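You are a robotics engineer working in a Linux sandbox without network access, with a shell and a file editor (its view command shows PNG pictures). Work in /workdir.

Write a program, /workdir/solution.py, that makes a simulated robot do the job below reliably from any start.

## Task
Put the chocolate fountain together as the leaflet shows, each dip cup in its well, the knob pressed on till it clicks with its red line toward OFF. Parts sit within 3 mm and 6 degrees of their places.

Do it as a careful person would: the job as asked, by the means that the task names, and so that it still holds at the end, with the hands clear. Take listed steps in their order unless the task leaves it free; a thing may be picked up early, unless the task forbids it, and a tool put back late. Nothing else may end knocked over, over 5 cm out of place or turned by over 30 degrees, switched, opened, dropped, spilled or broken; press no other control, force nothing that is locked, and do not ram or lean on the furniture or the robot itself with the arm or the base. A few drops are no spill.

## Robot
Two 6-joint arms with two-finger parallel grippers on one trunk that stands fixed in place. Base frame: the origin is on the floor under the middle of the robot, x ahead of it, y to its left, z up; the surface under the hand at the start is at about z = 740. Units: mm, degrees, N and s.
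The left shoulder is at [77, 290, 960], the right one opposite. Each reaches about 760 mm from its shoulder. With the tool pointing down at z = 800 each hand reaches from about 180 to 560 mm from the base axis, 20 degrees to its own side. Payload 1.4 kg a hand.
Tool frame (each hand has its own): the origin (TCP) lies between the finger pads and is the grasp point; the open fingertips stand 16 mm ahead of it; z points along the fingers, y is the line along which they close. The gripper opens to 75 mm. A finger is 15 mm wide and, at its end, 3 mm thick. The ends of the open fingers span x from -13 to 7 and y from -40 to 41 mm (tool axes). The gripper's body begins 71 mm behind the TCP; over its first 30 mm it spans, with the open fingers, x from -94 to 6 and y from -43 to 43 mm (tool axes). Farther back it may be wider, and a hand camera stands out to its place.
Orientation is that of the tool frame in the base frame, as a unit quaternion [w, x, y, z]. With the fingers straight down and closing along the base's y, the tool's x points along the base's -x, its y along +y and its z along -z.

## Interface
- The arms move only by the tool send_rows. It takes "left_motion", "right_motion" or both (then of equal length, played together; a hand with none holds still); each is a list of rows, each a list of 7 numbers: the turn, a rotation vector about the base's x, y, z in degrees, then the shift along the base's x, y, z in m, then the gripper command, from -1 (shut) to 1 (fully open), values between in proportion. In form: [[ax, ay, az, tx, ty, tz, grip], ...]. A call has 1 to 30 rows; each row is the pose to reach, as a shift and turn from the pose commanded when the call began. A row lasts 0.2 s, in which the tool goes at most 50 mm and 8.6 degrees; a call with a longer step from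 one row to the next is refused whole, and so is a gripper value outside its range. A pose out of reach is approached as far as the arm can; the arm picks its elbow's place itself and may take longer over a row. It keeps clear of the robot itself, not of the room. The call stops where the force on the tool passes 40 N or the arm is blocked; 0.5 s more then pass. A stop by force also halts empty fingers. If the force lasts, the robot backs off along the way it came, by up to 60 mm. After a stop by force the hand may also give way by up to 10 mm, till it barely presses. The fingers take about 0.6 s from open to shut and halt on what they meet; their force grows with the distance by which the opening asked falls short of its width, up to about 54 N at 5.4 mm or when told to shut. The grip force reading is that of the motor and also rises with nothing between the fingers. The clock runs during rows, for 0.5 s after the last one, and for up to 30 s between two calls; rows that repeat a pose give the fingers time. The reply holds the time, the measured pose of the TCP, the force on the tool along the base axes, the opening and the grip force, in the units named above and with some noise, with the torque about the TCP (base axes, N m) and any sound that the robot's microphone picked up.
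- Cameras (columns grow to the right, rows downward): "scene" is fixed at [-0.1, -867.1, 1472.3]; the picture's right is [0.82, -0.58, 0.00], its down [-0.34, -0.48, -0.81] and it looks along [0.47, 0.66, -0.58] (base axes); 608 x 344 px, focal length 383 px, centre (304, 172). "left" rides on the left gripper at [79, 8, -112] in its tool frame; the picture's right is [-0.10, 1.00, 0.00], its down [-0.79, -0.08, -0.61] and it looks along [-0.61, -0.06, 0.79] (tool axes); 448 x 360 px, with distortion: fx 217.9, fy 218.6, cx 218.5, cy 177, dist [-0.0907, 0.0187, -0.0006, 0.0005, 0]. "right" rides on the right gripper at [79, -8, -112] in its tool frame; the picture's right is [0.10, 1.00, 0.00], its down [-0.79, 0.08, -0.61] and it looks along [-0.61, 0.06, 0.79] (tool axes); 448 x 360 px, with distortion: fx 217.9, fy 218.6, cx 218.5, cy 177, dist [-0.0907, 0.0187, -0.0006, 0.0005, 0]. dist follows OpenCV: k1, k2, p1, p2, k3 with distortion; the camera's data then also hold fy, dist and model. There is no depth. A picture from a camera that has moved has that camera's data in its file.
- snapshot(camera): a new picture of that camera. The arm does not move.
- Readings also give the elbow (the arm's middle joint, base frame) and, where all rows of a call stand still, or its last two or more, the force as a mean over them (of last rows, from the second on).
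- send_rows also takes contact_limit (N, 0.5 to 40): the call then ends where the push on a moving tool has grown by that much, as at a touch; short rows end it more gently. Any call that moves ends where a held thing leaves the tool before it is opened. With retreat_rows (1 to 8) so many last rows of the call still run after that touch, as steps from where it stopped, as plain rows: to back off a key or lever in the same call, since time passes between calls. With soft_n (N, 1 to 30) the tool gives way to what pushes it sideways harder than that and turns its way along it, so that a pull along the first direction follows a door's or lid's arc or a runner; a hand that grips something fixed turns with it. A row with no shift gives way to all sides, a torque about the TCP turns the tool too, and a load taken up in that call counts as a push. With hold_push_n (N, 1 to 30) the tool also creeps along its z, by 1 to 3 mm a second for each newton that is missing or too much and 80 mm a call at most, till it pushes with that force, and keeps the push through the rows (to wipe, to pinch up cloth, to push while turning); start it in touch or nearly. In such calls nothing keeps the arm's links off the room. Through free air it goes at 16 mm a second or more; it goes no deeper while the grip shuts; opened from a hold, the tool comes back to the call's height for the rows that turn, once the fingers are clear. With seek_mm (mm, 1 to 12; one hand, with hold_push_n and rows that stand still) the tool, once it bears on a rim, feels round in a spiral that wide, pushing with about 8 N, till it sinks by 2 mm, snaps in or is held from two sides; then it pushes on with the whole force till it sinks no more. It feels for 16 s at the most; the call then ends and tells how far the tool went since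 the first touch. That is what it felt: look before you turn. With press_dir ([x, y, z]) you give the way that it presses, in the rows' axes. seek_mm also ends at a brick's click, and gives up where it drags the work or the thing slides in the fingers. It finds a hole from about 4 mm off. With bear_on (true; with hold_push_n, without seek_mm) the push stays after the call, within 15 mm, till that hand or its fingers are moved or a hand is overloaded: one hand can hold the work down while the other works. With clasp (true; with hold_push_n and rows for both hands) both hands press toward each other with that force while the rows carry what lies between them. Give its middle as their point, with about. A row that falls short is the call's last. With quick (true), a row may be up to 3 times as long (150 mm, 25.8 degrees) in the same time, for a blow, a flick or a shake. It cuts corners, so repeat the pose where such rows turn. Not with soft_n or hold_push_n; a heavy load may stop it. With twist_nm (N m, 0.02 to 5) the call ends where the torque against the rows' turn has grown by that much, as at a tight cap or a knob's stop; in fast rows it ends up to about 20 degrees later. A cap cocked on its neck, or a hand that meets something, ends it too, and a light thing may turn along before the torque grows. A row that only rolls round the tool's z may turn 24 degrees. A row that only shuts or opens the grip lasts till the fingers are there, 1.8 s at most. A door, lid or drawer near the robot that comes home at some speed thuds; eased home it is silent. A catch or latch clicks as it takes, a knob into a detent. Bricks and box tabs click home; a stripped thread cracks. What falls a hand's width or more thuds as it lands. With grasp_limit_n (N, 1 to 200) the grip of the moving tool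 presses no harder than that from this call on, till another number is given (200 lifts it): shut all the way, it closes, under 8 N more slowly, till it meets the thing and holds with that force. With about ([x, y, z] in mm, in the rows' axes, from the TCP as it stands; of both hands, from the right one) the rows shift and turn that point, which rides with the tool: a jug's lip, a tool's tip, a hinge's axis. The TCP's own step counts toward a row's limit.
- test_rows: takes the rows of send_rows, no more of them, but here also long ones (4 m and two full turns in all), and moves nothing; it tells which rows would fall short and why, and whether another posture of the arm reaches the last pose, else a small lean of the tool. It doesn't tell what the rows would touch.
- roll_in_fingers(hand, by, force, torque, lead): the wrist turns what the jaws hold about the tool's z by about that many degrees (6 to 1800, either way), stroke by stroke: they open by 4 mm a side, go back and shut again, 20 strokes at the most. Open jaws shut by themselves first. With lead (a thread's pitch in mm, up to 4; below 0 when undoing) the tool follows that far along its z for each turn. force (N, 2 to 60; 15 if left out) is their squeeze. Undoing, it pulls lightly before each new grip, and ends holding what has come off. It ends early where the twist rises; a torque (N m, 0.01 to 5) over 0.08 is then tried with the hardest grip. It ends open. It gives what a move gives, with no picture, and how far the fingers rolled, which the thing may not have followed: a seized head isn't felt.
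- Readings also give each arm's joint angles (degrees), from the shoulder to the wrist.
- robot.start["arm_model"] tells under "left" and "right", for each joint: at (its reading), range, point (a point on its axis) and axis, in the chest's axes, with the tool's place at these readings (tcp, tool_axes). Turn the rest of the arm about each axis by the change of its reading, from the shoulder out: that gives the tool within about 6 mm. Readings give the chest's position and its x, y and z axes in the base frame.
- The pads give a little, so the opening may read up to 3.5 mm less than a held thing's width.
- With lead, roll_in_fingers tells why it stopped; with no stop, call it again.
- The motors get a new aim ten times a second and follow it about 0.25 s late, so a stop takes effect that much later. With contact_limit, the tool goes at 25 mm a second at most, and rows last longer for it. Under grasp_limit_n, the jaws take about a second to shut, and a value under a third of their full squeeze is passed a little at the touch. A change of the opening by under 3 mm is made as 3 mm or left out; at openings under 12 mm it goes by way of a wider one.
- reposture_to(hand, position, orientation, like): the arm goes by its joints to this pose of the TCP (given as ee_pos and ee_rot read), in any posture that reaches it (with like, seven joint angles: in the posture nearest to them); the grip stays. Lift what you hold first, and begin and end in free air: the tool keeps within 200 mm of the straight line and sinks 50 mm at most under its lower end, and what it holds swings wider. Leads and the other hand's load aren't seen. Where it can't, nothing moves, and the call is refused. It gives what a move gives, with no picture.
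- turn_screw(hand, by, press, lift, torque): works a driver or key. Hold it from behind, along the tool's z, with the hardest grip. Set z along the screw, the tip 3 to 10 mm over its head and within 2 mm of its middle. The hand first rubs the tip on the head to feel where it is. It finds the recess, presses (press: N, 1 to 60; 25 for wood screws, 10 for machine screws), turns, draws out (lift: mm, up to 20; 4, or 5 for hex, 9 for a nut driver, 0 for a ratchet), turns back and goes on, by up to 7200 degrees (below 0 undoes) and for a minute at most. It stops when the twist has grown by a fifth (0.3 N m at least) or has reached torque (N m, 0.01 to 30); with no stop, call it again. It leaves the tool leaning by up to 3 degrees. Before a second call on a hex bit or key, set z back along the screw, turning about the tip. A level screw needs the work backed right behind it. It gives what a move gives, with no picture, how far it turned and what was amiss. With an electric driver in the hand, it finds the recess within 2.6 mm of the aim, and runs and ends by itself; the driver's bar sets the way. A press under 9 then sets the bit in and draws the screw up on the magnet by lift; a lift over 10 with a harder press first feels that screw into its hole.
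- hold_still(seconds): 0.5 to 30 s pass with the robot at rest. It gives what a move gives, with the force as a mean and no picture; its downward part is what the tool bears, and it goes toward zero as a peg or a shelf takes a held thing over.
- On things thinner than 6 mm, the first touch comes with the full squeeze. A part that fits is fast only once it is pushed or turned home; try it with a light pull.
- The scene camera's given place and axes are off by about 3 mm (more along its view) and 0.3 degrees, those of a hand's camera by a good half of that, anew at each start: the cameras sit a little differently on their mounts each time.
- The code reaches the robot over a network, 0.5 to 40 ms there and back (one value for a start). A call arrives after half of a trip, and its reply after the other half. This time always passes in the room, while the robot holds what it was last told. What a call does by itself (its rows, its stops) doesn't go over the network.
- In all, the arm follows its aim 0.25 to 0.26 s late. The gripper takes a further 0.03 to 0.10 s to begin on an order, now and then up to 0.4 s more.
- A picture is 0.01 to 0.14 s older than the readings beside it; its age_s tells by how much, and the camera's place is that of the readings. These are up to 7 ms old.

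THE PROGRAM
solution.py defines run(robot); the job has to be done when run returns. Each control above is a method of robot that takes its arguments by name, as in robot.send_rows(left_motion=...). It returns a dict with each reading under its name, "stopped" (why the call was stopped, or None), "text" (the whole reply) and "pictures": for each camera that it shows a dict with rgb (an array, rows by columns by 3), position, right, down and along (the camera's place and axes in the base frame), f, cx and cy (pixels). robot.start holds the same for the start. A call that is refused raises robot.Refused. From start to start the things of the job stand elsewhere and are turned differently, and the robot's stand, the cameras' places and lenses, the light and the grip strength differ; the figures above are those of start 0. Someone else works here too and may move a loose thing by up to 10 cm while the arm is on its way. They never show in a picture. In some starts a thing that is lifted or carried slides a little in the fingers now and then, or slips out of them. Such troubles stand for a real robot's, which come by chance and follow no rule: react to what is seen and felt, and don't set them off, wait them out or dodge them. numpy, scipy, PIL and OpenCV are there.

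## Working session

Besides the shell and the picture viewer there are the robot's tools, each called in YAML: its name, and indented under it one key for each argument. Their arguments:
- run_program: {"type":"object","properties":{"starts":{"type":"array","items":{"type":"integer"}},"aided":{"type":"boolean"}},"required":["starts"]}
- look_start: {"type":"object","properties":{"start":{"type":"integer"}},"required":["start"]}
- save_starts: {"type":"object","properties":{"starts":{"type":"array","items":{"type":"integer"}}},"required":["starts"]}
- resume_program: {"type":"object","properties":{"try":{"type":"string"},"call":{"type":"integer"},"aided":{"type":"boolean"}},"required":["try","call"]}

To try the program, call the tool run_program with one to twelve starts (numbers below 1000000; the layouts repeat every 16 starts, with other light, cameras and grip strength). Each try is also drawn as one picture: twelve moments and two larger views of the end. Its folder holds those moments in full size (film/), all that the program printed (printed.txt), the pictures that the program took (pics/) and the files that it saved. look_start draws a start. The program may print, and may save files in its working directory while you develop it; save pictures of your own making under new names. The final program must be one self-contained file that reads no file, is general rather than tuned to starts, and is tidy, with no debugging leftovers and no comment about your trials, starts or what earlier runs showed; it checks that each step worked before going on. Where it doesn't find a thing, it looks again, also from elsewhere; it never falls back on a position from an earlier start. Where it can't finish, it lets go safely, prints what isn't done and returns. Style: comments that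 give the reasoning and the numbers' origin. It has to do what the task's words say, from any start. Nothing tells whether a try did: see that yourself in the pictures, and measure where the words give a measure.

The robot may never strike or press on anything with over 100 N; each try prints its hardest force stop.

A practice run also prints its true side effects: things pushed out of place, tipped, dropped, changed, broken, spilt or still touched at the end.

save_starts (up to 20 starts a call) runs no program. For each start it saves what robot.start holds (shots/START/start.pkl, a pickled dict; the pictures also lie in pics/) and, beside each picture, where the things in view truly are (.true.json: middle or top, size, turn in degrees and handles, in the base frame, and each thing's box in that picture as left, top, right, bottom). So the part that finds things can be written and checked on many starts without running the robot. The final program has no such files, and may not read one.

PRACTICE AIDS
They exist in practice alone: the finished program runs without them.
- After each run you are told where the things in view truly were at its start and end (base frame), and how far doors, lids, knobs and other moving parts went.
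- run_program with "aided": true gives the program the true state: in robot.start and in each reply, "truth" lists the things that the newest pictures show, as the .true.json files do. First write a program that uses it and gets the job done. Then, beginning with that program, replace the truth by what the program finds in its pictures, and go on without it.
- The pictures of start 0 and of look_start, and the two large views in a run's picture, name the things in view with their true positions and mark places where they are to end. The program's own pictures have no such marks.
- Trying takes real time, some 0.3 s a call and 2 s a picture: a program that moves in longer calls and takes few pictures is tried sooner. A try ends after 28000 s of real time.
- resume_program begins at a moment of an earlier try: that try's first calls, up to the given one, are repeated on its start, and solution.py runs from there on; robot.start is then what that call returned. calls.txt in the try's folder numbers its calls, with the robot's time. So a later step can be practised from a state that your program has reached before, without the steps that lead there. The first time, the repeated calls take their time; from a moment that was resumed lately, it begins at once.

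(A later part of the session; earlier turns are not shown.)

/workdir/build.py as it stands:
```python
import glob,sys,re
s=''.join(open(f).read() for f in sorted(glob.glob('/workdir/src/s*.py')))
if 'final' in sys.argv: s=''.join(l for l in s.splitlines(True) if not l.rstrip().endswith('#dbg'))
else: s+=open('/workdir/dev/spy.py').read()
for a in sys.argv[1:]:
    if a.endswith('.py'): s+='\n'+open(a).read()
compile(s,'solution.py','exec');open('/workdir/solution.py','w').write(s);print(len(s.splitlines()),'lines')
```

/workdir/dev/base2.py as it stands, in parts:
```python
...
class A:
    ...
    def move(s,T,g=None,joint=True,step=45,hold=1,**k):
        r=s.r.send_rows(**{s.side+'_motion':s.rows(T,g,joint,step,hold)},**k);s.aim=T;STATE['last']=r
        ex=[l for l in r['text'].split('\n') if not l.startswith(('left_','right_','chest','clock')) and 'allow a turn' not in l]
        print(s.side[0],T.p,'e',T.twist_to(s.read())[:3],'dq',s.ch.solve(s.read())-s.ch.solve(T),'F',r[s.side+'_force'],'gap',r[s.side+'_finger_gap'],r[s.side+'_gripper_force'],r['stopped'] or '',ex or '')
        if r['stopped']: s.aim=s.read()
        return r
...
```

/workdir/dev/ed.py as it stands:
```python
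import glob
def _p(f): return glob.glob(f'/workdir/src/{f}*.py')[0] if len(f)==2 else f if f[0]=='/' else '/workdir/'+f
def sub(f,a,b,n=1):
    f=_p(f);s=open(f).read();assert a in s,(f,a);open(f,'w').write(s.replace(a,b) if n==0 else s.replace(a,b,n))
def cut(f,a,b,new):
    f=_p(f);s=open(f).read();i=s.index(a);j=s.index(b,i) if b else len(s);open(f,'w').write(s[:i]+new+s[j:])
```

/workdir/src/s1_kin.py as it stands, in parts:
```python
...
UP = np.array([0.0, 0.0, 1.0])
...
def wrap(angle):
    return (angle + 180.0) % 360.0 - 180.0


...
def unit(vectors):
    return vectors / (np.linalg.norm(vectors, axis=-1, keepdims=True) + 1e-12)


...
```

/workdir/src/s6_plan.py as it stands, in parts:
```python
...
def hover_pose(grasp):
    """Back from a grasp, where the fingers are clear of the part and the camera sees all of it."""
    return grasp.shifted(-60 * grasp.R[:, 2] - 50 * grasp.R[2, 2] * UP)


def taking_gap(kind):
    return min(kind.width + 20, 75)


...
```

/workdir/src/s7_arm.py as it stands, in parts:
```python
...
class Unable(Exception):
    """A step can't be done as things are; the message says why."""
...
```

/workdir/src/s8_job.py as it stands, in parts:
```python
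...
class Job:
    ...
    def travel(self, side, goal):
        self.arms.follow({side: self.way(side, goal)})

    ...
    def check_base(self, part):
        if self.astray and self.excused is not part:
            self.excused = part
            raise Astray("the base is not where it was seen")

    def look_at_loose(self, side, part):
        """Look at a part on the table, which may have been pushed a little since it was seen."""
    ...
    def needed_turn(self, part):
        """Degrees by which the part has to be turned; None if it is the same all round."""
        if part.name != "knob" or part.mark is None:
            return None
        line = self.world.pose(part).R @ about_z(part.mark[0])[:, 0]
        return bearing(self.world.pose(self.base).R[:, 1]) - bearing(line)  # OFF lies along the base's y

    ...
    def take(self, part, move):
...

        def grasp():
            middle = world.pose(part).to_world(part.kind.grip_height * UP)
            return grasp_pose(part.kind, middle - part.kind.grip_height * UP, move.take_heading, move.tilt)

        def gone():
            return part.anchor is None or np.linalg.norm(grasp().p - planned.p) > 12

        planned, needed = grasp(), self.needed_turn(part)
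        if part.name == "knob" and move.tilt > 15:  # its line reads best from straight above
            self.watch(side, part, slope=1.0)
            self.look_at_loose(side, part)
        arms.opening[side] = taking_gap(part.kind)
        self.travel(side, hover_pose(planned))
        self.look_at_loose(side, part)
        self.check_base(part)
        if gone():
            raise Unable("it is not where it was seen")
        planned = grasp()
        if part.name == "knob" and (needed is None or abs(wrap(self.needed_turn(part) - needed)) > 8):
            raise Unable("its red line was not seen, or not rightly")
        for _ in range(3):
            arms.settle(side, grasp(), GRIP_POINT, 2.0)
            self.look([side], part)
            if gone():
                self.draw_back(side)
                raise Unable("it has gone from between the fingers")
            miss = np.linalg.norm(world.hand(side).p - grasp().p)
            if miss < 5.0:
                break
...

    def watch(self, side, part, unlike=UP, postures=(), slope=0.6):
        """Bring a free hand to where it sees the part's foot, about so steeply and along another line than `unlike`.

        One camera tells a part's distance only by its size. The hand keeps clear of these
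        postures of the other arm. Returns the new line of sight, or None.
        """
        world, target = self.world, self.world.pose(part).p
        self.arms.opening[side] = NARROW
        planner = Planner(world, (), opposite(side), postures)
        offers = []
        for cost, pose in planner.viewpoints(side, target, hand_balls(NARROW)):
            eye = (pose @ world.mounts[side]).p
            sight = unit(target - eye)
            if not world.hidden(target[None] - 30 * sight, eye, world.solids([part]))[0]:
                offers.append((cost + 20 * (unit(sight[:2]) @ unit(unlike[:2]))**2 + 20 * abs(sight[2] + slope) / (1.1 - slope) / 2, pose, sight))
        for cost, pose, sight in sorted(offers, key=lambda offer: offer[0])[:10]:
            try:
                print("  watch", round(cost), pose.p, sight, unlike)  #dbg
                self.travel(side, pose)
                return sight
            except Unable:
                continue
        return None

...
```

```bash
cd /workdir/dev; cat > /tmp/e1.py <<'EOF'
from ed import *
sub('s8','''        planned, needed = grasp(), self.needed_turn(part)
        if part.name == "knob" and move.tilt > 15:  # its line reads best from straight above
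            self.watch(side, part, slope=1.0)
            self.look_at_loose(side, part)
        arms.opening[side] = taking_gap(part.kind)
        self.travel(side, hover_pose(planned))
        self.look_at_loose(side, part)
        self.check_base(part)
        if gone():
            raise Unable("it is not where it was seen")
        planned = grasp()
        if part.name == "knob" and (needed is None or abs(wrap(self.needed_turn(part) - needed)) > 8):
            raise Unable("its red line was not seen, or not rightly")
''','''        def check():
            self.look_at_loose(side, part)
            self.check_base(part)
            if gone():
                raise Unable("it is not where it was seen")

        planned, needed = grasp(), self.needed_turn(part)
        if part.name == "knob" and move.tilt > 15:  # its line reads best from straight above
            self.watch(side, part, from_above=True)
            check()
        arms.opening[side] = taking_gap(part.kind)
        self.travel(side, hover_pose(planned))
        check()
        planned = grasp()
        if part.name == "knob" and (needed is None or part.mark is None or abs(wrap(self.needed_turn(part) - needed)) > 8):
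            raise Unable("its red line was not seen, or not rightly")
''')
sub('s8','''    def watch(self, side, part, unlike=UP, postures=(), slope=0.6):
        """Bring a free hand to where it sees the part's foot, about so steeply and along another line than `unlike`.
''','''    def watch(self, side, part, unlike=UP, postures=(), from_above=False):
        """Bring a free hand to where it sees the part's foot: aslant or from above, and along another line than `unlike`.
''')
sub('s8','''                offers.append((cost + 20 * (unit(sight[:2]) @ unit(unlike[:2]))**2 + 20 * abs(sight[2] + slope) / (1.1 - slope) / 2, pose, sight))
''','''                cost += 100 * (1 + sight[2]) if from_above else 20 * abs(sight[2] + 0.6)
                offers.append((cost + 20 * (unit(sight[:2]) @ unit(unlike[:2]))**2, pose, sight))
''')
EOF
PYTHONPATH=. python3 /tmp/e1.py; cd ..; python3 build.py; cat dev/sm.py; cat dev/z27.py; cat dev/ax.py
```

```text
2141 lines
from lib import *
import re,os
SEAT={'knob':[(-66,0,35)],'basin':[(18,0,95)],'long sleeve':[(18,0,138)],'large tier':[(18,0,168)],'short sleeve':[(18,0,191),(18,0,237)],'medium tier':[(18,0,214)],'small tier':[(18,0,260)],'auger':[(18,0,182.5)],'crown':[(18,0,281)],**{n:[(*p,35)] for n,p in WELLS.items()}}
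def summary(d):
    txt=open(d+'/out.txt').read();out=[]
    for blk in re.split(r'^@ ',txt,flags=re.M)[1:]:
        L=blk.splitlines();name=' '.join(L[1].split()[:-1]) if len(L)>1 else '?';n=lambda k:sum(l.startswith('  '+k) for l in L);ev=[]
        if n('dip')>2:ev.append('%d dips'%n('dip'))
        if n('stroke'):ev.append('%d strokes'%n('stroke'))
        if n('down')>1:ev.append('%d downs'%n('down'))
        if n('sink')>18:ev.append('%d sinks'%n('sink'))
        un=collections.Counter(l.strip()[:60] for l in L if l.startswith(('  UNABLE','  DROPPED','  MISSING','  VACANT','STOP','  MOVED','NOT')))
        ev+=[k+(' x%d'%v if v>1 else '') for k,v in un.items()]
        ev+=[l.strip()[:70] for l in L if l.startswith('  [') and not('snap' in l and name=='knob')][:3]
        if name=='knob' and 'snap' not in blk:ev.append('NO SNAP')
        if ev:out.append('  '+name+': '+'; '.join(ev))
    if 'Traceback' in txt:out.append('  '+' | '.join(txt.strip().splitlines()[-4:])[:300])
    L=pickle.load(open(d+'/calls.pkl','rb'));last={};B=None;first=None
    for i,c in enumerate(L):
        T=c[2].get('truth') or []
        for t in T:
            if t['name']=='fountain base':B=t;first=first or t
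        for t in T:
            n=TN.get(t['name'])
            if n in SEAT and B:
                P=Pose(B['centre'][:2]+[740],about_z(B['yaw']+90));o=P.to_local(t['centre'])-np.array(SEAT[n]);k=np.linalg.norm(o,axis=1).argmin()
                last[n,k]=(o[k],t['tilt'],wrap(t['yaw']-B['yaw']),i)
    bad=['%s %s t%d'%(n[:6],o.round().astype(int),t) for (n,k),(o,t,y,i) in last.items() if np.linalg.norm(o)>2.3 or t>2]
    s='%s: %d calls %.0fs'%(os.path.basename(d),len(L),[c[2]['clock'] for c in L if 'clock' in c[2]][-1])
    if B:s+=' | knob yaw %s base moved %s %.0f | off: %s'%(last.get(('knob',0),[0,0,'?'])[2],np.subtract(B['centre'],first['centre'])[:2],B['yaw']-first['yaw'],bad)
    print('\n'.join([s]+out))
for a in sys.argv[1:]:
    for d in sorted(glob.glob('/workdir/runs/%s*'%a)):summary(d)
from lib import *
import re
for d in sorted(sum((glob.glob('../runs/%s_*'%a) for a in sys.argv[1:]),[])):
    t=open(d+'/out.txt').read();b=re.split(r'^@ ',t,flags=re.M)
    if len(b)<3:continue
    b=b[1];pl=re.findall(r'plan \S+ (\w+) \[([^\]]*)\]',b)[-1];ev=re.findall(r'yaw (-?\d+)|mark \S+ \+- (\S+) to base (\S+)|  (gap|stroke|down|press|check)',b);s='';y=None;last=''
    for a,dd,tb,k in ev:
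        if a:y=int(a);s+=' %d'%y if abs(y)<12 else ''
        elif dd:s+=' m%.1f(%s)'%(wrap(float(tb)-y),dd) if y is not None else ''
        elif k!=last:s+=' '+k[0].upper();last=k
    print(d[-11:],pl[0][0],pl[1].split()[0],s)
import pickle,sys,glob,numpy as np
np.set_printoptions(precision=1,suppress=True,linewidth=220)
names=['fountain basin','long tower sleeve','large fountain tier','short tower sleeve','medium fountain tier','short tower sleeve','small fountain tier','fountain auger','fountain crown']
zs=[835,878,908,931,954,977,1000,922,1021]
for d in sorted(sum((glob.glob('/workdir/runs/%s_start*'%a) for a in sys.argv[1:]),[])):
    try:L=pickle.load(open(d+'/calls.pkl','rb'))
    except: continue
    base=None;last={}
    for n,k,r in L:
        for t in r.get('truth') or []:
            if t['name']=='fountain base':base=t
            for i,(nm,z) in enumerate(zip(names,zs)):
                if t['name']==nm and abs(t['centre'][2]-z)<1.6 and base:
                    a=np.radians(base['yaw']+90);ax=np.array(base['centre'][:2])+18*np.array([np.cos(a),np.sin(a)])
                    o=np.array(t['centre'][:2])-ax
                    if np.linalg.norm(o)<10:last[i]=o
    print(d[-11:],' '.join('%4.1f,%4.1f|'%tuple(last[i]) if i in last else '    -    |' for i in range(9)))
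```

run_program:
  starts: [70,38,86,77,78,79,80,81]
  aided: true

```text
start 70: the program ran to its end; ended at 555 s after 361 calls; force stops 0; side effects: none; picture: runs/037_start70/film.png
truly, at the start (base frame, mm): fountain base middle [563.0, -4.0, 777.0], turned 91.0 degrees; fountain basin middle [493.0, 361.0, 769.0], turned 122.0 degrees; long tower sleeve middle [490.0, 210.0, 762.0], turned -94.0 degrees; large fountain tier middle [680.0, 279.0, 756.0], turned -180.0 degrees; short tower sleeve middle [424.0, 181.0, 755.0], turned 13.0 degrees; medium fountain tier middle [420.0, -258.0, 756.0], turned -90.0 degrees; short tower sleeve middle [424.0, -98.0, 755.0], turned 85.0 degrees; small fountain tier middle [461.0, -388.0, 756.0], turned -179.0 degrees; fountain auger middle [651.0, -392.0, 864.0], turned -88.0 degrees; fountain crown middle [349.0, 159.0, 753.0], turned -107.0 degrees; pink dip cup middle [561.0, -387.0, 763.0], turned -82.0 degrees; teal dip cup middle [456.0, -505.0, 763.0], turned -2.0 degrees; yellow dip cup middle [522.0, -267.0, 763.0], turned -126.0 degrees; purple dip cup middle [618.0, -229.0, 763.0], turned 104.0 degrees; control knob middle [389.0, -154.0, 749.0], turned -4.0 degrees
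truly, at the end (base frame, mm): fountain base middle [563.0, -4.0, 777.0], turned 91.0 degrees; fountain basin middle [546.0, -4.0, 835.0], turned 82.0 degrees; long tower sleeve middle [546.0, -5.0, 878.0], turned -115.0 degrees; large fountain tier middle [546.0, -5.0, 908.0], turned 151.0 degrees; short tower sleeve middle [547.0, -5.0, 931.0], turned 7.0 degrees; medium fountain tier middle [547.0, -4.0, 954.0], turned -66.0 degrees; short tower sleeve middle [546.0, -4.0, 977.0], turned 88.0 degrees; small fountain tier middle [546.0, -5.0, 1000.0], turned -135.0 degrees; fountain auger middle [545.0, -5.0, 922.0], turned -47.0 degrees; fountain crown middle [545.0, -5.0, 1021.0], turned -134.0 degrees; pink dip cup middle [606.0, -121.0, 775.0], turned -55.0 degrees; teal dip cup middle [526.0, -123.0, 775.0], turned 46.0 degrees; control knob middle [629.0, -2.0, 775.0], turned 94.0 degrees

start 38: the program ran to its end; ended at 592 s after 386 calls; force stops 0; side effects: none; picture: runs/037_start38/film.png
truly, at the start (base frame, mm): fountain base middle [563.0, -4.0, 777.0], turned 91.0 degrees; fountain basin middle [493.0, 361.0, 769.0], turned 122.0 degrees; long tower sleeve middle [490.0, 210.0, 762.0], turned -94.0 degrees; large fountain tier middle [680.0, 279.0, 756.0], turned -180.0 degrees; short tower sleeve middle [424.0, 181.0, 755.0], turned 13.0 degrees; medium fountain tier middle [420.0, -258.0, 756.0], turned -90.0 degrees; short tower sleeve middle [424.0, -98.0, 755.0], turned 85.0 degrees; small fountain tier middle [461.0, -388.0, 756.0], turned -179.0 degrees; fountain auger middle [651.0, -392.0, 864.0], turned -88.0 degrees; fountain crown middle [349.0, 159.0, 753.0], turned -107.0 degrees; pink dip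 cup middle [561.0, -387.0, 763.0], turned -82.0 degrees; teal dip cup middle [456.0, -505.0, 763.0], turned -2.0 degrees; yellow dip cup middle [522.0, -267.0, 763.0], turned -126.0 degrees; purple dip cup middle [618.0, -229.0, 763.0], turned 104.0 degrees; control knob middle [389.0, -154.0, 749.0], turned -4.0 degrees; auger holder middle [651.0, -392.0, 770.0], turned -88.0 degrees
truly, at the end (base frame, mm): fountain base middle [563.0, -4.0, 777.0], turned 91.0 degrees; fountain basin middle [545.0, -4.0, 835.0], turned 81.0 degrees; large fountain tier middle [545.0, -4.0, 908.0], turned 151.0 degrees; short tower sleeve middle [545.0, -4.0, 931.0], turned -11.0 degrees; medium fountain tier middle [545.0, -3.0, 954.0], turned -65.0 degrees; short tower sleeve middle [546.0, -3.0, 977.0], turned 89.0 degrees; small fountain tier middle [547.0, -3.0, 1000.0], turned -135.0 degrees; fountain crown middle [547.0, -3.0, 1021.0], turned -133.0 degrees; pink dip cup middle [606.0, -121.0, 775.0], turned -54.0 degrees; teal dip cup middle [526.0, -122.0, 775.0], turned 47.0 degrees; purple dip cup middle [521.0, 114.0, 775.0], turned 126.0 degrees

start 86: the program ran to its end; ended at 651 s after 420 calls; force stops 0; side effects: none; picture: runs/037_start86/film.png
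truly, at the start (base frame, mm): fountain base middle [563.0, -4.0, 777.0], turned 91.0 degrees; fountain basin middle [493.0, 361.0, 769.0], turned 122.0 degrees; long tower sleeve middle [490.0, 210.0, 762.0], turned -94.0 degrees; large fountain tier middle [680.0, 279.0, 756.0], turned -180.0 degrees; short tower sleeve middle [424.0, 181.0, 755.0], turned 13.0 degrees; medium fountain tier middle [420.0, -258.0, 756.0], turned -90.0 degrees; short tower sleeve middle [424.0, -98.0, 755.0], turned 85.0 degrees; small fountain tier middle [461.0, -388.0, 756.0], turned -179.0 degrees; fountain auger middle [651.0, -392.0, 864.0], turned -88.0 degrees; fountain crown middle [349.0, 159.0, 753.0], turned -107.0 degrees; pink dip cup middle [561.0, -387.0, 763.0], turned -82.0 degrees; teal dip cup middle [456.0, -505.0, 763.0], turned -2.0 degrees; yellow dip cup middle [522.0, -267.0, 763.0], turned -126.0 degrees; purple dip cup middle [618.0, -229.0, 763.0], turned 104.0 degrees; control knob middle [389.0, -154.0, 749.0], turned -4.0 degrees
truly, at the end (base frame, mm): fountain base middle [563.0, -4.0, 777.0], turned 91.0 degrees; fountain basin middle [546.0, -4.0, 835.0], turned 81.0 degrees; large fountain tier middle [546.0, -4.0, 908.0], turned 150.0 degrees; medium fountain tier middle [546.0, -5.0, 954.0], turned -66.0 degrees; short tower sleeve middle [545.0, -5.0, 977.0], turned 90.0 degrees; small fountain tier middle [545.0, -5.0, 1000.0], turned -135.0 degrees; fountain auger middle [546.0, -5.0, 922.0], turned -44.0 degrees; fountain crown middle [545.0, -5.0, 1021.0], turned -133.0 degrees; pink dip cup middle [606.0, -121.0, 775.0], turned -54.0 degrees; teal dip cup middle [526.0, -122.0, 775.0], turned 46.0 degrees

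start 77: the program ran to its end; ended at 708 s after 479 calls; force stops 0; side effects: none; picture: runs/037_start77/film.png
truly, at the start (base frame, mm): fountain base middle [507.0, 32.0, 777.0], turned -100.0 degrees; fountain basin middle [349.0, 380.0, 769.0], turned -125.0 degrees; long tower sleeve middle [731.0, 255.0, 762.0], turned 131.0 degrees; large fountain tier middle [544.0, 405.0, 756.0], turned -73.0 degrees; short tower sleeve middle [628.0, 265.0, 755.0], turned -76.0 degrees; medium fountain tier middle [327.0, -171.0, 756.0], turned -176.0 degrees; short tower sleeve middle [297.0, -56.0, 755.0], turned -33.0 degrees; small fountain tier middle [405.0, -345.0, 756.0], turned 8.0 degrees; fountain auger middle [612.0, -347.0, 864.0], turned -92.0 degrees; fountain crown middle [345.0, 189.0, 753.0], turned 4.0 degrees; pink dip cup middle [594.0, -191.0, 763.0], turned -97.0 degrees; teal dip cup middle [621.0, -475.0, 763.0], turned 131.0 degrees; yellow dip cup middle [470.0, -236.0, 763.0], turned -92.0 degrees; purple dip cup middle [521.0, -349.0, 763.0], turned 38.0 degrees; control knob middle [367.0, 50.0, 749.0], turned 82.0 degrees; auger holder middle [612.0, -347.0, 770.0], turned -92.0 degrees
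truly, at the end (base frame, mm): fountain base middle [507.0, 32.0, 777.0], turned -100.0 degrees; large fountain tier middle [526.0, 28.0, 908.0], turned -116.0 degrees; medium fountain tier middle [526.0, 28.0, 954.0], turned -145.0 degrees; short tower sleeve middle [526.0, 28.0, 977.0], turned -2.0 degrees; small fountain tier middle [527.0, 29.0, 1000.0], turned 57.0 degrees; fountain auger middle [526.0, 29.0, 922.0], turned -51.0 degrees; fountain crown middle [527.0, 29.0, 1021.0], turned 36.0 degrees; teal dip cup middle [567.0, 140.0, 775.0], turned 164.0 degrees

start 78: the program ran to its end; ended at 590 s after 394 calls; force stops 0; side effects: none; picture: runs/037_start78/film.png
truly, at the start (base frame, mm): fountain base middle [514.0, -26.0, 777.0], turned -97.0 degrees; fountain basin middle [391.0, 342.0, 769.0], turned -107.0 degrees; long tower sleeve middle [564.0, 197.0, 762.0], turned -17.0 degrees; large fountain tier middle [589.0, 318.0, 756.0], turned -105.0 degrees; short tower sleeve middle [423.0, 192.0, 755.0], turned -54.0 degrees; medium fountain tier middle [322.0, -304.0, 756.0], turned -39.0 degrees; short tower sleeve middle [322.0, -36.0, 755.0], turned 142.0 degrees; small fountain tier middle [324.0, -491.0, 756.0], turned 103.0 degrees; fountain auger middle [564.0, -357.0, 864.0], turned -86.0 degrees; fountain crown middle [321.0, 183.0, 753.0], turned 93.0 degrees; pink dip cup middle [473.0, -358.0, 763.0], turned -20.0 degrees; teal dip cup middle [567.0, -483.0, 763.0], turned -140.0 degrees; yellow dip cup middle [440.0, -485.0, 763.0], turned -67.0 degrees; purple dip cup middle [510.0, -264.0, 763.0], turned 25.0 degrees; control knob middle [350.0, 76.0, 749.0], turned -81.0 degrees; auger holder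 middle [564.0, -357.0, 770.0], turned -86.0 degrees
truly, at the end (base frame, mm): fountain base middle [514.0, -26.0, 777.0], turned -97.0 degrees; fountain basin middle [532.0, -28.0, 835.0], turned -148.0 degrees; large fountain tier middle [533.0, -29.0, 908.0], turned -148.0 degrees; medium fountain tier middle [533.0, -28.0, 954.0], turned -59.0 degrees; short tower sleeve middle [532.0, -28.0, 977.0], turned 121.0 degrees; small fountain tier middle [533.0, -29.0, 1000.0], turned -174.0 degrees; fountain auger middle [532.0, -29.0, 922.0], turned -49.0 degrees; fountain crown middle [533.0, -29.0, 1021.0], turned 62.0 degrees; pink dip cup middle [489.0, 95.0, 775.0], turned 31.0 degrees; teal dip cup middle [568.0, 85.0, 775.0], turned -80.0 degrees; yellow dip cup middle [461.0, -138.0, 775.0], turned -18.0 degrees; purple dip cup middle [539.0, -148.0, 775.0], turned 35.0 degrees; control knob middle [449.0, -18.0, 775.0], turned -97.0 degrees; auger holder middle [563.0, -357.0, 770.0], turned -86.0 degrees

start 79: the program ran to its end; ended at 539 s after 360 calls; force stops 0; side effects: none; picture: runs/037_start79/film.png
truly, at the start (base frame, mm): fountain base middle [494.0, -165.0, 777.0], turned -91.0 degrees; fountain basin middle [366.0, 153.0, 769.0], turned 121.0 degrees; long tower sleeve middle [519.0, 122.0, 762.0], turned 70.0 degrees; large fountain tier middle [619.0, 221.0, 756.0], turned -89.0 degrees; short tower sleeve middle [681.0, 18.0, 755.0], turned 47.0 degrees; medium fountain tier middle [326.0, -457.0, 756.0], turned -25.0 degrees; short tower sleeve middle [332.0, -142.0, 755.0], turned 144.0 degrees; small fountain tier middle [480.0, -399.0, 756.0], turned 108.0 degrees; fountain auger middle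 [592.0, -485.0, 864.0], turned -98.0 degrees; fountain crown middle [325.0, -6.0, 753.0], turned -81.0 degrees; pink dip cup middle [479.0, -647.0, 763.0], turned 53.0 degrees; teal dip cup middle [438.0, -537.0, 763.0], turned -97.0 degrees; yellow dip cup middle [329.0, -660.0, 763.0], turned 29.0 degrees; purple dip cup middle [361.0, -279.0, 763.0], turned 85.0 degrees; control knob middle [323.0, -219.0, 749.0], turned -144.0 degrees
truly, at the end (base frame, mm): fountain base middle [494.0, -165.0, 777.0], turned -91.0 degrees; fountain basin middle [513.0, -166.0, 835.0], turned 83.0 degrees; large fountain tier middle [513.0, -165.0, 908.0], turned -127.0 degrees; short tower sleeve middle [513.0, -166.0, 931.0], turned 24.0 degrees; medium fountain tier middle [513.0, -166.0, 954.0], turned 41.0 degrees; short tower sleeve middle [513.0, -165.0, 977.0], turned 121.0 degrees; small fountain tier middle [513.0, -166.0, 1000.0], turned 138.0 degrees; fountain auger middle [514.0, -166.0, 922.0], turned -61.0 degrees; fountain crown middle [513.0, -166.0, 1021.0], turned -116.0 degrees; pink dip cup middle [458.0, -46.0, 775.0], turned 126.0 degrees; teal dip cup middle [537.0, -47.0, 775.0], turned -37.0 degrees; yellow dip cup middle [453.0, -283.0, 775.0], turned 86.0 degrees; purple dip cup middle [532.0, -285.0, 775.0], turned 83.0 degrees; control knob middle [428.0, -164.0, 775.0], turned -91.0 degrees; auger holder middle [591.0, -484.0, 770.0], turned -98.0 degrees

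start 80: the program ran to its end; ended at 571 s after 376 calls; force stops 0; side effects: none; picture: runs/037_start80/film.png
truly, at the start (base frame, mm): fountain base middle [504.0, -23.0, 777.0], turned -93.0 degrees; fountain basin middle [408.0, 392.0, 769.0], turned -115.0 degrees; long tower sleeve middle [366.0, 130.0, 762.0], turned 65.0 degrees; large fountain tier middle [644.0, 407.0, 756.0], turned -152.0 degrees; short tower sleeve middle [484.0, 204.0, 755.0], turned 178.0 degrees; medium fountain tier middle [325.0, -284.0, 756.0], turned 108.0 degrees; short tower sleeve middle [338.0, -97.0, 755.0], turned 59.0 degrees; small fountain tier middle [397.0, -472.0, 756.0], turned -35.0 degrees; fountain auger middle [653.0, -320.0, 864.0], turned -113.0 degrees; fountain crown middle [401.0, 238.0, 753.0], turned 143.0 degrees; pink dip cup middle [506.0, -383.0, 763.0], turned -25.0 degrees; teal dip cup middle [621.0, -531.0, 763.0], turned -4.0 degrees; yellow dip cup middle [426.0, -230.0, 763.0], turned 7.0 degrees; purple dip cup middle [545.0, -301.0, 763.0], turned -55.0 degrees; control knob middle [342.0, -19.0, 749.0], turned -53.0 degrees
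truly, at the end (base frame, mm): fountain base middle [504.0, -23.0, 777.0], turned -93.0 degrees; large fountain tier middle [523.0, -24.0, 908.0], turned 168.0 degrees; medium fountain tier middle [524.0, -25.0, 954.0], turned 85.0 degrees; short tower sleeve middle [523.0, -24.0, 977.0], turned 79.0 degrees; small fountain tier middle [523.0, -24.0, 1000.0], turned 24.0 degrees; fountain auger middle [523.0, -24.0, 922.0], turned -79.0 degrees; fountain crown middle [522.0, -25.0, 1021.0], turned 112.0 degrees; teal dip cup middle [549.0, 94.0, 775.0], turned 59.0 degrees; purple dip cup middle [538.0, -142.0, 775.0], turned -37.0 degrees; control knob middle [438.0, -19.0, 775.0], turned -93.0 degrees

start 81: the program ran to its end; ended at 559 s after 377 calls; force stops 0; side effects: none; picture: runs/037_start81/film.png
truly, at the start (base frame, mm): fountain base middle [494.0, -15.0, 777.0], turned -92.0 degrees; fountain basin middle [358.0, 434.0, 769.0], turned -139.0 degrees; long tower sleeve middle [565.0, 363.0, 762.0], turned -114.0 degrees; large fountain tier middle [714.0, 410.0, 756.0], turned -30.0 degrees; medium fountain tier middle [298.0, -221.0, 756.0], turned -127.0 degrees; short tower sleeve middle [324.0, -87.0, 755.0], turned 83.0 degrees; small fountain tier middle [356.0, -360.0, 756.0], turned -54.0 degrees; fountain auger middle [585.0, -305.0, 864.0], turned -90.0 degrees; fountain crown middle [330.0, 92.0, 753.0], turned -96.0 degrees; pink dip cup middle [463.0, -293.0, 763.0], turned 5.0 degrees; teal dip cup middle [601.0, -430.0, 763.0], turned -8.0 degrees; yellow dip cup middle [425.0, -226.0, 763.0], turned 0.0 degrees; purple dip cup middle [696.0, -296.0, 763.0], turned 139.0 degrees; control knob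 middle [300.0, 231.0, 749.0], turned -67.0 degrees; auger holder middle [585.0, -305.0, 770.0], turned -90.0 degrees
truly, at the end (base frame, mm): fountain base middle [494.0, -15.0, 777.0], turned -92.0 degrees; fountain basin middle [512.0, -16.0, 835.0], turned 168.0 degrees; large fountain tier middle [511.0, -16.0, 908.0], turned -75.0 degrees; short tower sleeve middle [512.0, -17.0, 977.0], turned 9.0 degrees; medium fountain tier middle [511.0, -17.0, 954.0], turned -87.0 degrees; small fountain tier middle [512.0, -16.0, 1000.0], turned 25.0 degrees; fountain auger middle [512.0, -16.0, 922.0], turned -60.0 degrees; fountain crown middle [511.0, -17.0, 1021.0], turned -126.0 degrees; teal dip cup middle [539.0, 101.0, 775.0], turned 45.0 degrees; yellow dip cup middle [450.0, -132.0, 775.0], turned -16.0 degrees; purple dip cup middle [529.0, -135.0, 775.0], turned -166.0 degrees; auger holder middle [583.0, -305.0, 770.0], turned -90.0 degrees
```

```bash
cd /workdir/dev; export OMP_NUM_THREADS=1 OPENBLAS_NUM_THREADS=1; python3 sm.py 037; python3 z27.py 037; python3 ax.py 037
```

```text
037_start38: 387 calls 592s | knob yaw 5.0 base moved [0. 0.] 0 | off: ['small  [-2 -1  0] t0', 'crown [-2 -1  0] t0']
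  knob: 5 strokes
  crown: 2 downs
037_start70: 362 calls 555s | knob yaw 3.0 base moved [0. 0.] 0 | off: []
  knob: 8 strokes
037_start77: 480 calls 708s | knob yaw 0.0 base moved [0. 0.] 0 | off: []
  knob: 4 strokes
  pink cup: VACANT pink cup 0.14482948695042278; UNABLE it has gone from between the fingers; MISSING ['pink cup']
  small tier: STOP stopped in row 8 (right hand): the held thing left the ; UNABLE the arm was stopped on its way x3; DROPPED from [ 408.5 -335.7  971. ] [([391.0, -343.0, 756.0]; MISSING ['small tier'] x3; STOP stopped in row 4 (right hand): the held thing left the ; DROPPED from [ 396.3 -332.4  765. ] [([388.0, -346.0, 756.0]; STOP stopped in row 6 (right hand): the held thing left the ; DROPPED from [ 388.3 -336.6  901.7] [([393.0, -401.0, 756.0]
037_start78: 395 calls 590s | knob yaw 0.0 base moved [0. 0.] 0 | off: []
  knob: 5 strokes
  pink cup: 2 downs
037_start79: 361 calls 539s | knob yaw 0.0 base moved [0. 0.] 0 | off: []
  knob: 8 strokes
037_start80: 377 calls 571s | knob yaw 0.0 base moved [0. 0.] 0 | off: []
  knob: 6 strokes
  yellow cup: VACANT yellow cup 0.13974649310260637; UNABLE it has gone from between the fingers
037_start81: 378 calls 558s | knob yaw -1.0 base moved [0. 0.] 0 | off: []
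  knob: 9 strokes
037_start86: 421 calls 651s | knob yaw 5.0 base moved [0. 0.] 0 | off: []
  knob: 13 strokes; VACANT short sleeve 0.09901574922449237
  short sleeve: MISSING ['short sleeve']
  auger: 20 sinks
037_start38 l 43.5  m-0.8(0.9) m-0.7(2.7) G 2 3 3 S 3 D P 4 C 5
037_start70 l 43.5  m1.4(0.9) m-1.6(2.5) G 0 0 0 S 2 D P 3 C 3
037_start77 l 0.  m0.9(0.9) m-0.4(0.9) G m0.1(0.9) 1 m-1.2(0.9) 1 m-1.1(0.9) S 0 m-0.9(0.9) D P 0 m-1.1(0.9) C 0 m1.4(0.9)
037_start78 l 22.  m0.0(0.7) m0.3(1.3) m-0.2(1.9) G m-0.6(1.9) 1 m0.3(1.9) 1 m-1.7(1.9) 0 m1.0(1.9) S 1 m-2.7(2.0) D P 0 m0.1(2.0) C 0 m-1.6(1.3)
037_start79 r 21.9  m0.6(0.7) m-2.0(1.2) m-0.4(1.9) G m-0.4(1.8) -1 0 m-1.7(1.8) S 0 D P 0 C 0 m-1.0(1.2)
037_start80 r 22.1  m-0.6(0.7) m2.9(1.2) m-1.6(2.0) G m1.5(1.9) 0 m-0.5(1.9) 0 m-0.9(1.9) S 0 m-1.4(1.9) D P 0 m-3.0(2.0) C 0
037_start81 l 17.5  m0.8(0.7) m0.5(1.2) m0.3(1.5) G m0.7(1.5) 0 m0.2(1.5) 0 m-1.3(1.5) S 0 m0.6(1.5) D P -1 m2.6(1.6) C -1 m0.3(1.1)
037_start86 l 43.8  m0.1(1.0) m-5.1(2.6) G 2 2 2 2 S 3 D P 5 C 5
037_start38 -0.0, 0.3| -0.0, 0.3| -0.0, 0.3| -0.0, 0.3| -0.0, 1.3|  1.0, 1.3|  2.0, 1.3| -0.0, 0.3|  2.0, 1.3|
037_start70  1.0, 0.3|  1.0,-0.7|  1.0,-0.7|  2.0, 0.3|  2.0, 0.3|  1.0, 0.3|  1.0,-0.7| -0.0,-0.7| -0.0,-0.7|
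037_start77  0.3, 0.1|  0.3, 0.1|  1.3,-0.9|  1.3,-0.9|  1.3,-0.9|  1.3,-0.9|  2.3, 0.1|  1.3, 0.1|  2.3, 0.1|
037_start78  0.1, 0.2|  1.1,-0.8|  1.1,-0.8|  1.1,-0.8|  1.1, 0.2|  0.1, 0.2|  1.1,-0.8|  0.1,-0.8|  1.1,-0.8|
037_start79  1.0,-0.7|  1.0, 0.3|  1.0, 0.3|  1.0,-0.7|  1.0,-0.7|  1.0, 0.3|  1.0,-0.7|  2.0,-0.7|  1.0,-0.7|
037_start80  0.0,-0.1|  1.0,-0.1|  1.0,-0.1|  1.0,-0.1|  2.0,-1.1|  1.0,-0.1|  1.0,-0.1|  1.0,-0.1|  0.0,-1.1|
037_start81  0.0,-0.4| -1.0,-0.4| -1.0,-0.4| -1.0,-1.4| -1.0,-1.4|  0.0,-1.4|  0.0,-0.4|  0.0,-0.4| -1.0,-1.4|
037_start86  1.0, 0.3| -0.0, 0.3|  1.0, 0.3|  1.0, 0.3|  1.0,-0.7| -0.0,-0.7| -0.0,-0.7|  1.0,-0.7| -0.0,-0.7|
```

```bash
cd /workdir; sed -n '/^@ 0/,/^@ 1/p' runs/037_start38/out.txt | cut -c1-220; sed -n '/^@ 0/,/^@ 1/p' runs/037_start86/out.txt | cut -c1-220 | tail -42
```

```text
@ 0 call 19
knob 19.1
  direct 95.9 take [18.5 14.4] leave [101.5  95.6]
  plan 95.9 left [ 43.5 256.3  -5. ] None
  watch 27 [ 313.7 -107.3  791.6] [ 0.1 -0.6 -0.8] [0. 0. 1.]
  sightings [(array([-0.8, -0.3,  0. ]), np.float64(1.0))]
  #22 l0.94 base 0.00 rest [0.1 0.1 0.2] | knob 0.93/44 nudge [-0.7  0.3  0.   0.   0. ] seat [244.3 147.6 -26.5] lean 0.0 | err [ 1.5  0.7 -0.3] tilt 0 yaw -95 
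  line [175.6  -0.1   0.2] 0.89 0.8
  mark 175.6 +- 0.9 to base -95.8
  sightings [(array([-1. , -7.5,  0. ]), np.float64(1.0))]
  #24 l0.86 base 0.98 rest [ 0.1 -0.1  0.1] | knob 0.84/36 nudge [0.3 5.4 0.  0.  0. ] seat [245.  148.5 -26.5] lean 0.0 | err [ 2.2  1.5 -0.3] tilt 0 yaw -95 
  line [175.7   0.7   0.1] 0.88 0.51
  mark 175.7 +- 2.7 to base -95.7
  settle 1 [1.1 0.3 0.8] [ 0.1  0.1 -0.2]
  jump? base 0.66 -> 0.76 of 21 [ 0.4  0.2 -0.  -0.  -0.   0. ]
  #26 l0.79 base 0.66 rest [-0.1  0.2 -0.5] | knob 0.78/23 nudge [0.3 5.3 0.  0.  0. ] seat [245.  148.5 -26.5] lean 0.0 | err [ 2.2  1.5 -0.3] tilt 0 yaw -95 
  settle 1 [-1.3  0.  -0.1] [-0.4  0.   0.2]
  gap 20.8 55.6
  local [ 0.7 -0.2 -0.6] [-0.7  0.  -0.7]
  jump? base 0.62 -> 0.73 of 19 [-0.2  1.3  0.   0.   0.   0.1]
  #30 l0.84 base 0.62 rest [0.4 0.1 0.1] | knob 0.83/22 nudge [ 0.  -0.1  0.3  0.  -0. ] seat [247.5 147.3  -4.3] lean 0.6 | err [1.6 0.5 0.9] tilt 1 yaw -94 
  jump? left 0.47 -> 0.77 of 154 [-0.2 -3.6 -1.2  0.1  0.5  0.5]
  JUMP
  jump? knob 0.49 -> 0.30 of 12 [-0.1 -0.7  3.4  0.  -0.   0. ]
  #33 l0.77 base 0.79 rest [-0.1 -3.8 -0.9] | knob 0.49/12 nudge [-0.  -0.1  0.2  0.1 -0. ] seat [ 2.9  4.7 24.3] lean 0.5 | err [-0.5  0.6 -0.5] tilt 0 yaw 2 
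  jump? left 0.72 -> 0.73 of 126 [-0.1 -1.6 -0.5 -0.   0.1  0. ]
  JUMP
  jump? base 0.69 -> 0.71 of 116 [-0.1 -0.5 -0.  -0.   0.   0. ]
  #35 l0.73 base 0.69 rest [-0.1 -4.  -1. ] | knob 0.92/12 nudge [-0.  -0.1  0.2  0.1 -0. ] seat [-0.2  0.7 17.5] lean 0.4 | err [-0.4  0.6 -0.3] tilt 1 yaw 3 
  jump? left 0.41 -> 0.69 of 115 [ 0.5  3.3  0.3  0.1 -0.4  0.2]
  JUMP
  jump? base 0.69 -> 0.65 of 108 [-0.1  1.5  0.   0.   0.   0.1]
  #37 l0.69 base 0.69 rest [ 0.2 -1.3 -0.9] | knob 0.00/0 nudge [-0.  -0.1  0.2  0.1 -0. ] seat [ 0.5 -0.5 14.3] lean 0.5 | err [0.4 0.3 0.5] tilt 1 yaw 3 
  stroke [-4.1  4.1  8.5] [3.2, -1.2, 2.4]
  stroke [-3.6  0.3  8.3] [-2.5, 3.4, 2.1]
  stroke [-1.9  2.4  9.1] [15.0, -8.7, 0.9]
  stroke [-2.6 -1.4  8.2] [-4.2, 4.2, 2.0]
  stroke [-0.8  1.7  0.8] [10.9, -7.0, -1.1]
  jump? left 0.62 -> 0.76 of 86 [-1.5 -1.  -0.6 -0.7 -0.3 -0.2]
  JUMP
  #45 l0.76 base 0.76 rest [-0.6 -1.6 -1.1] | knob 0.00/0 nudge [-0.  -0.1  0.2  0.1 -0. ] seat [-0.6 -0.4  1.2] lean 0.7 | err [-0.7 -0.5 -0.6] tilt 1 yaw 3 
  down [0.6 0.4 1.2] [1.1, -1.5, -0.1]
  press 8 [-1.1  1.4 -2. ] [-0.5, 0.6, 7.5]
  press 14 [-3.7  1.9 -4.1] [8.8, -5.3, 12.1]
  [48] {'heard': 'snap'}
  press 20 [-5.9  3.  -9.1] [0.1, 0.2, 18.5]
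  jump? left 0.74 -> 0.64 of 62 [-1.4  0.1 -0.4  0.  -0.5 -0.4]
  jump? base 0.74 -> 0.72 of 62 [ 0.2  0.  -0.   0.   0.   0.1]
  #50 l0.74 base 0.74 rest [-0.4 -1.5 -0.9] | knob 0.00/0 nudge [-0.  -0.2  0.2  0.2 -0. ] seat [-0.4 -0.4 -0.1] lean 0.8 | err [-0.5 -0.6  0.1] tilt 0 yaw 4 
  check 0.47 [-1.2 -1.3  7. ] 3.0
  watch 20 [ 593.7 -116.6  874.9] [ 0.3  0.9 -0.3] [ 1.  -0.2 -0.2]
  check 0.85 [-0.3  0.3  1. ] 1.1
  #56 l0.88 base 0.86 rest [-0.3 -0.6 -0.5] | knob 0.00/0 nudge [0. 0. 0. 0. 0.] seat [0. 0. 0.] lean 0.0 | err [-0.2  0.8  0.2] tilt 0 yaw 5 
  line [10.2 -1.6  8.4] 0.51 0.5
@ 1 call 56
  #29 l0.86 base 0.92 rest [ 0.2 -0.3  0.2] | knob 0.71/25 nudge [ 0.1  0.5 -0.2 -0.  -0. ] seat [243.6 150.   -4.7] lean 0.8 | err [1.7 3.1 0.5] tilt 0 yaw -93 
  jump? left 0.38 -> 0.84 of 153 [ 0.4 -4.9 -0.6  0.1  0.4  0.6]
  JUMP
  jump? knob 0.74 -> 0.00 of 13 [ 0.   0.   0.1 -0.   0.  -0. ]
  #32 l0.84 base 0.85 rest [ 0.4 -5.  -0.3] | knob 0.74/13 nudge [ 0.1  0.5 -0.3  0.  -0. ] seat [ 1.   6.9 22.2] lean 0.5 | err [-3.3  1.9  0.4] tilt 1 yaw 2 
  jump? left 0.69 -> 0.75 of 102 [ 0.5 -1.   0.5 -0.2  0.4  0.2]
  JUMP
  #34 l0.75 base 0.75 rest [ 0.7 -4.6  0.1] | knob 0.00/0 nudge [ 0.1  0.5 -0.3  0.  -0. ] seat [ 0.1 -0.2 12.4] lean 1.0 | err [-3.1  1.8 -1.4] tilt 1 yaw 2 
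  jump? left 0.71 -> 0.76 of 124 [-0.8  0.3 -0.6  0.2 -0.2  0. ]
  JUMP
  jump? base 0.74 -> 0.75 of 119 [-0.   0.1  0.   0.   0.   0.1]
  #36 l0.76 base 0.74 rest [ 0.3 -4.3 -0.4] | knob 1.00/10 nudge [ 0.1  0.4 -0.4  0.1 -0. ] seat [-1.7  1.2 16.7] lean 0.2 | err [-2.9  1.  -1.1] tilt 1 yaw 2 
  jump? left 0.59 -> 0.77 of 103 [-0.5  1.6  1.4 -0.3  0.2  0.1]
  JUMP
  #38 l0.77 base 0.77 rest [-0.1 -2.8  0.7] | knob 0.00/0 nudge [ 0.1  0.4 -0.4  0.1 -0. ] seat [-1.2 -0.1 14.1] lean 0.2 | err [-3.4  1.8 -0.7] tilt 1 yaw 2 
  stroke [-6.1  4.6  8. ] [-1.4, 0.8, 1.5]
  stroke [-4.6 -1.6  8.4] [5.1, -2.4, 3.1]
  stroke [-3.1  2.   8.3] [3.4, -4.2, 1.7]
  stroke [-3.1 -3.5  7.9] [0.2, 0.2, 3.5]
  stroke [-2.2  2.3  7.7] [-7.4, 4.0, 2.2]
  stroke [-1.9 -2.5  7.6] [-3.9, 2.1, 1.5]
  stroke [-1.4  1.6  7.4] [-8.2, 4.8, 3.0]
  stroke [-0.3 -1.4  8.3] [1.7, -1.2, 2.9]
  stroke [1.9 1.4 8.5] [7.1, -5.6, 2.3]
  stroke [ 0.2 -2.4  7.9] [-4.0, 2.7, 1.9]
  stroke [1.  2.6 8. ] [-3.3, 2.1, 1.9]
  stroke [ 1.2 -1.4  7.3] [-11.4, 6.1, 3.4]
  stroke [2.5 2.5 6.1] [1.3, -1.0, 1.5]
  jump? left 0.86 -> 0.72 of 56 [ 0.1  1.9 -0.5 -0.  -0.5  0.2]
  #54 l0.86 base 0.86 rest [-0.2 -3.1  0.5] | knob 0.00/0 nudge [ 0.1  0.4 -0.4  0.1 -0. ] seat [-2.9  0.7  1. ] lean 1.0 | err [-3.   1.5 -0.8] tilt 2 yaw 3 
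  down [ 2.9 -0.7  1. ] [4.4, -2.3, -0.6]
  press 8 [ 1.4  0.5 -3.4] [1.8, -2.5, 7.4]
  press 14 [-1.   2.1 -6.4] [-0.1, 0.0, 12.5]
  [57] {'heard': 'snap'}
  press 20 [ -3.8   2.4 -11.3] [3.4, -1.6, 17.1]
  jump? left 0.80 -> 0.80 of 38 [-0.1 -0.1 -0.9  0.2 -0.4 -0.2]
  JUMP
  #59 l0.80 base 0.80 rest [-0.3 -2.9 -0.2] | knob 0.00/0 nudge [ 0.1  0.4 -0.4  0.1 -0. ] seat [-3.1  1.1 -0.6] lean 1.9 | err [-3.2  0.7 -0.4] tilt 0 yaw 5 
  check 0.75 [-1.2  0.   2.9] 1.0
  #62 l0.88 base 0.88 rest [-0.4 -1.2 -0.2] | knob 0.00/0 nudge [0. 0. 0. 0. 0.] seat [-0.  0.  0.] lean 0.0 | err [-0.2  0.8  0.2] tilt 0 yaw 5 
  line [-3.9  1.9  7.7] 0.52 0.51
@ 1 call 62
```

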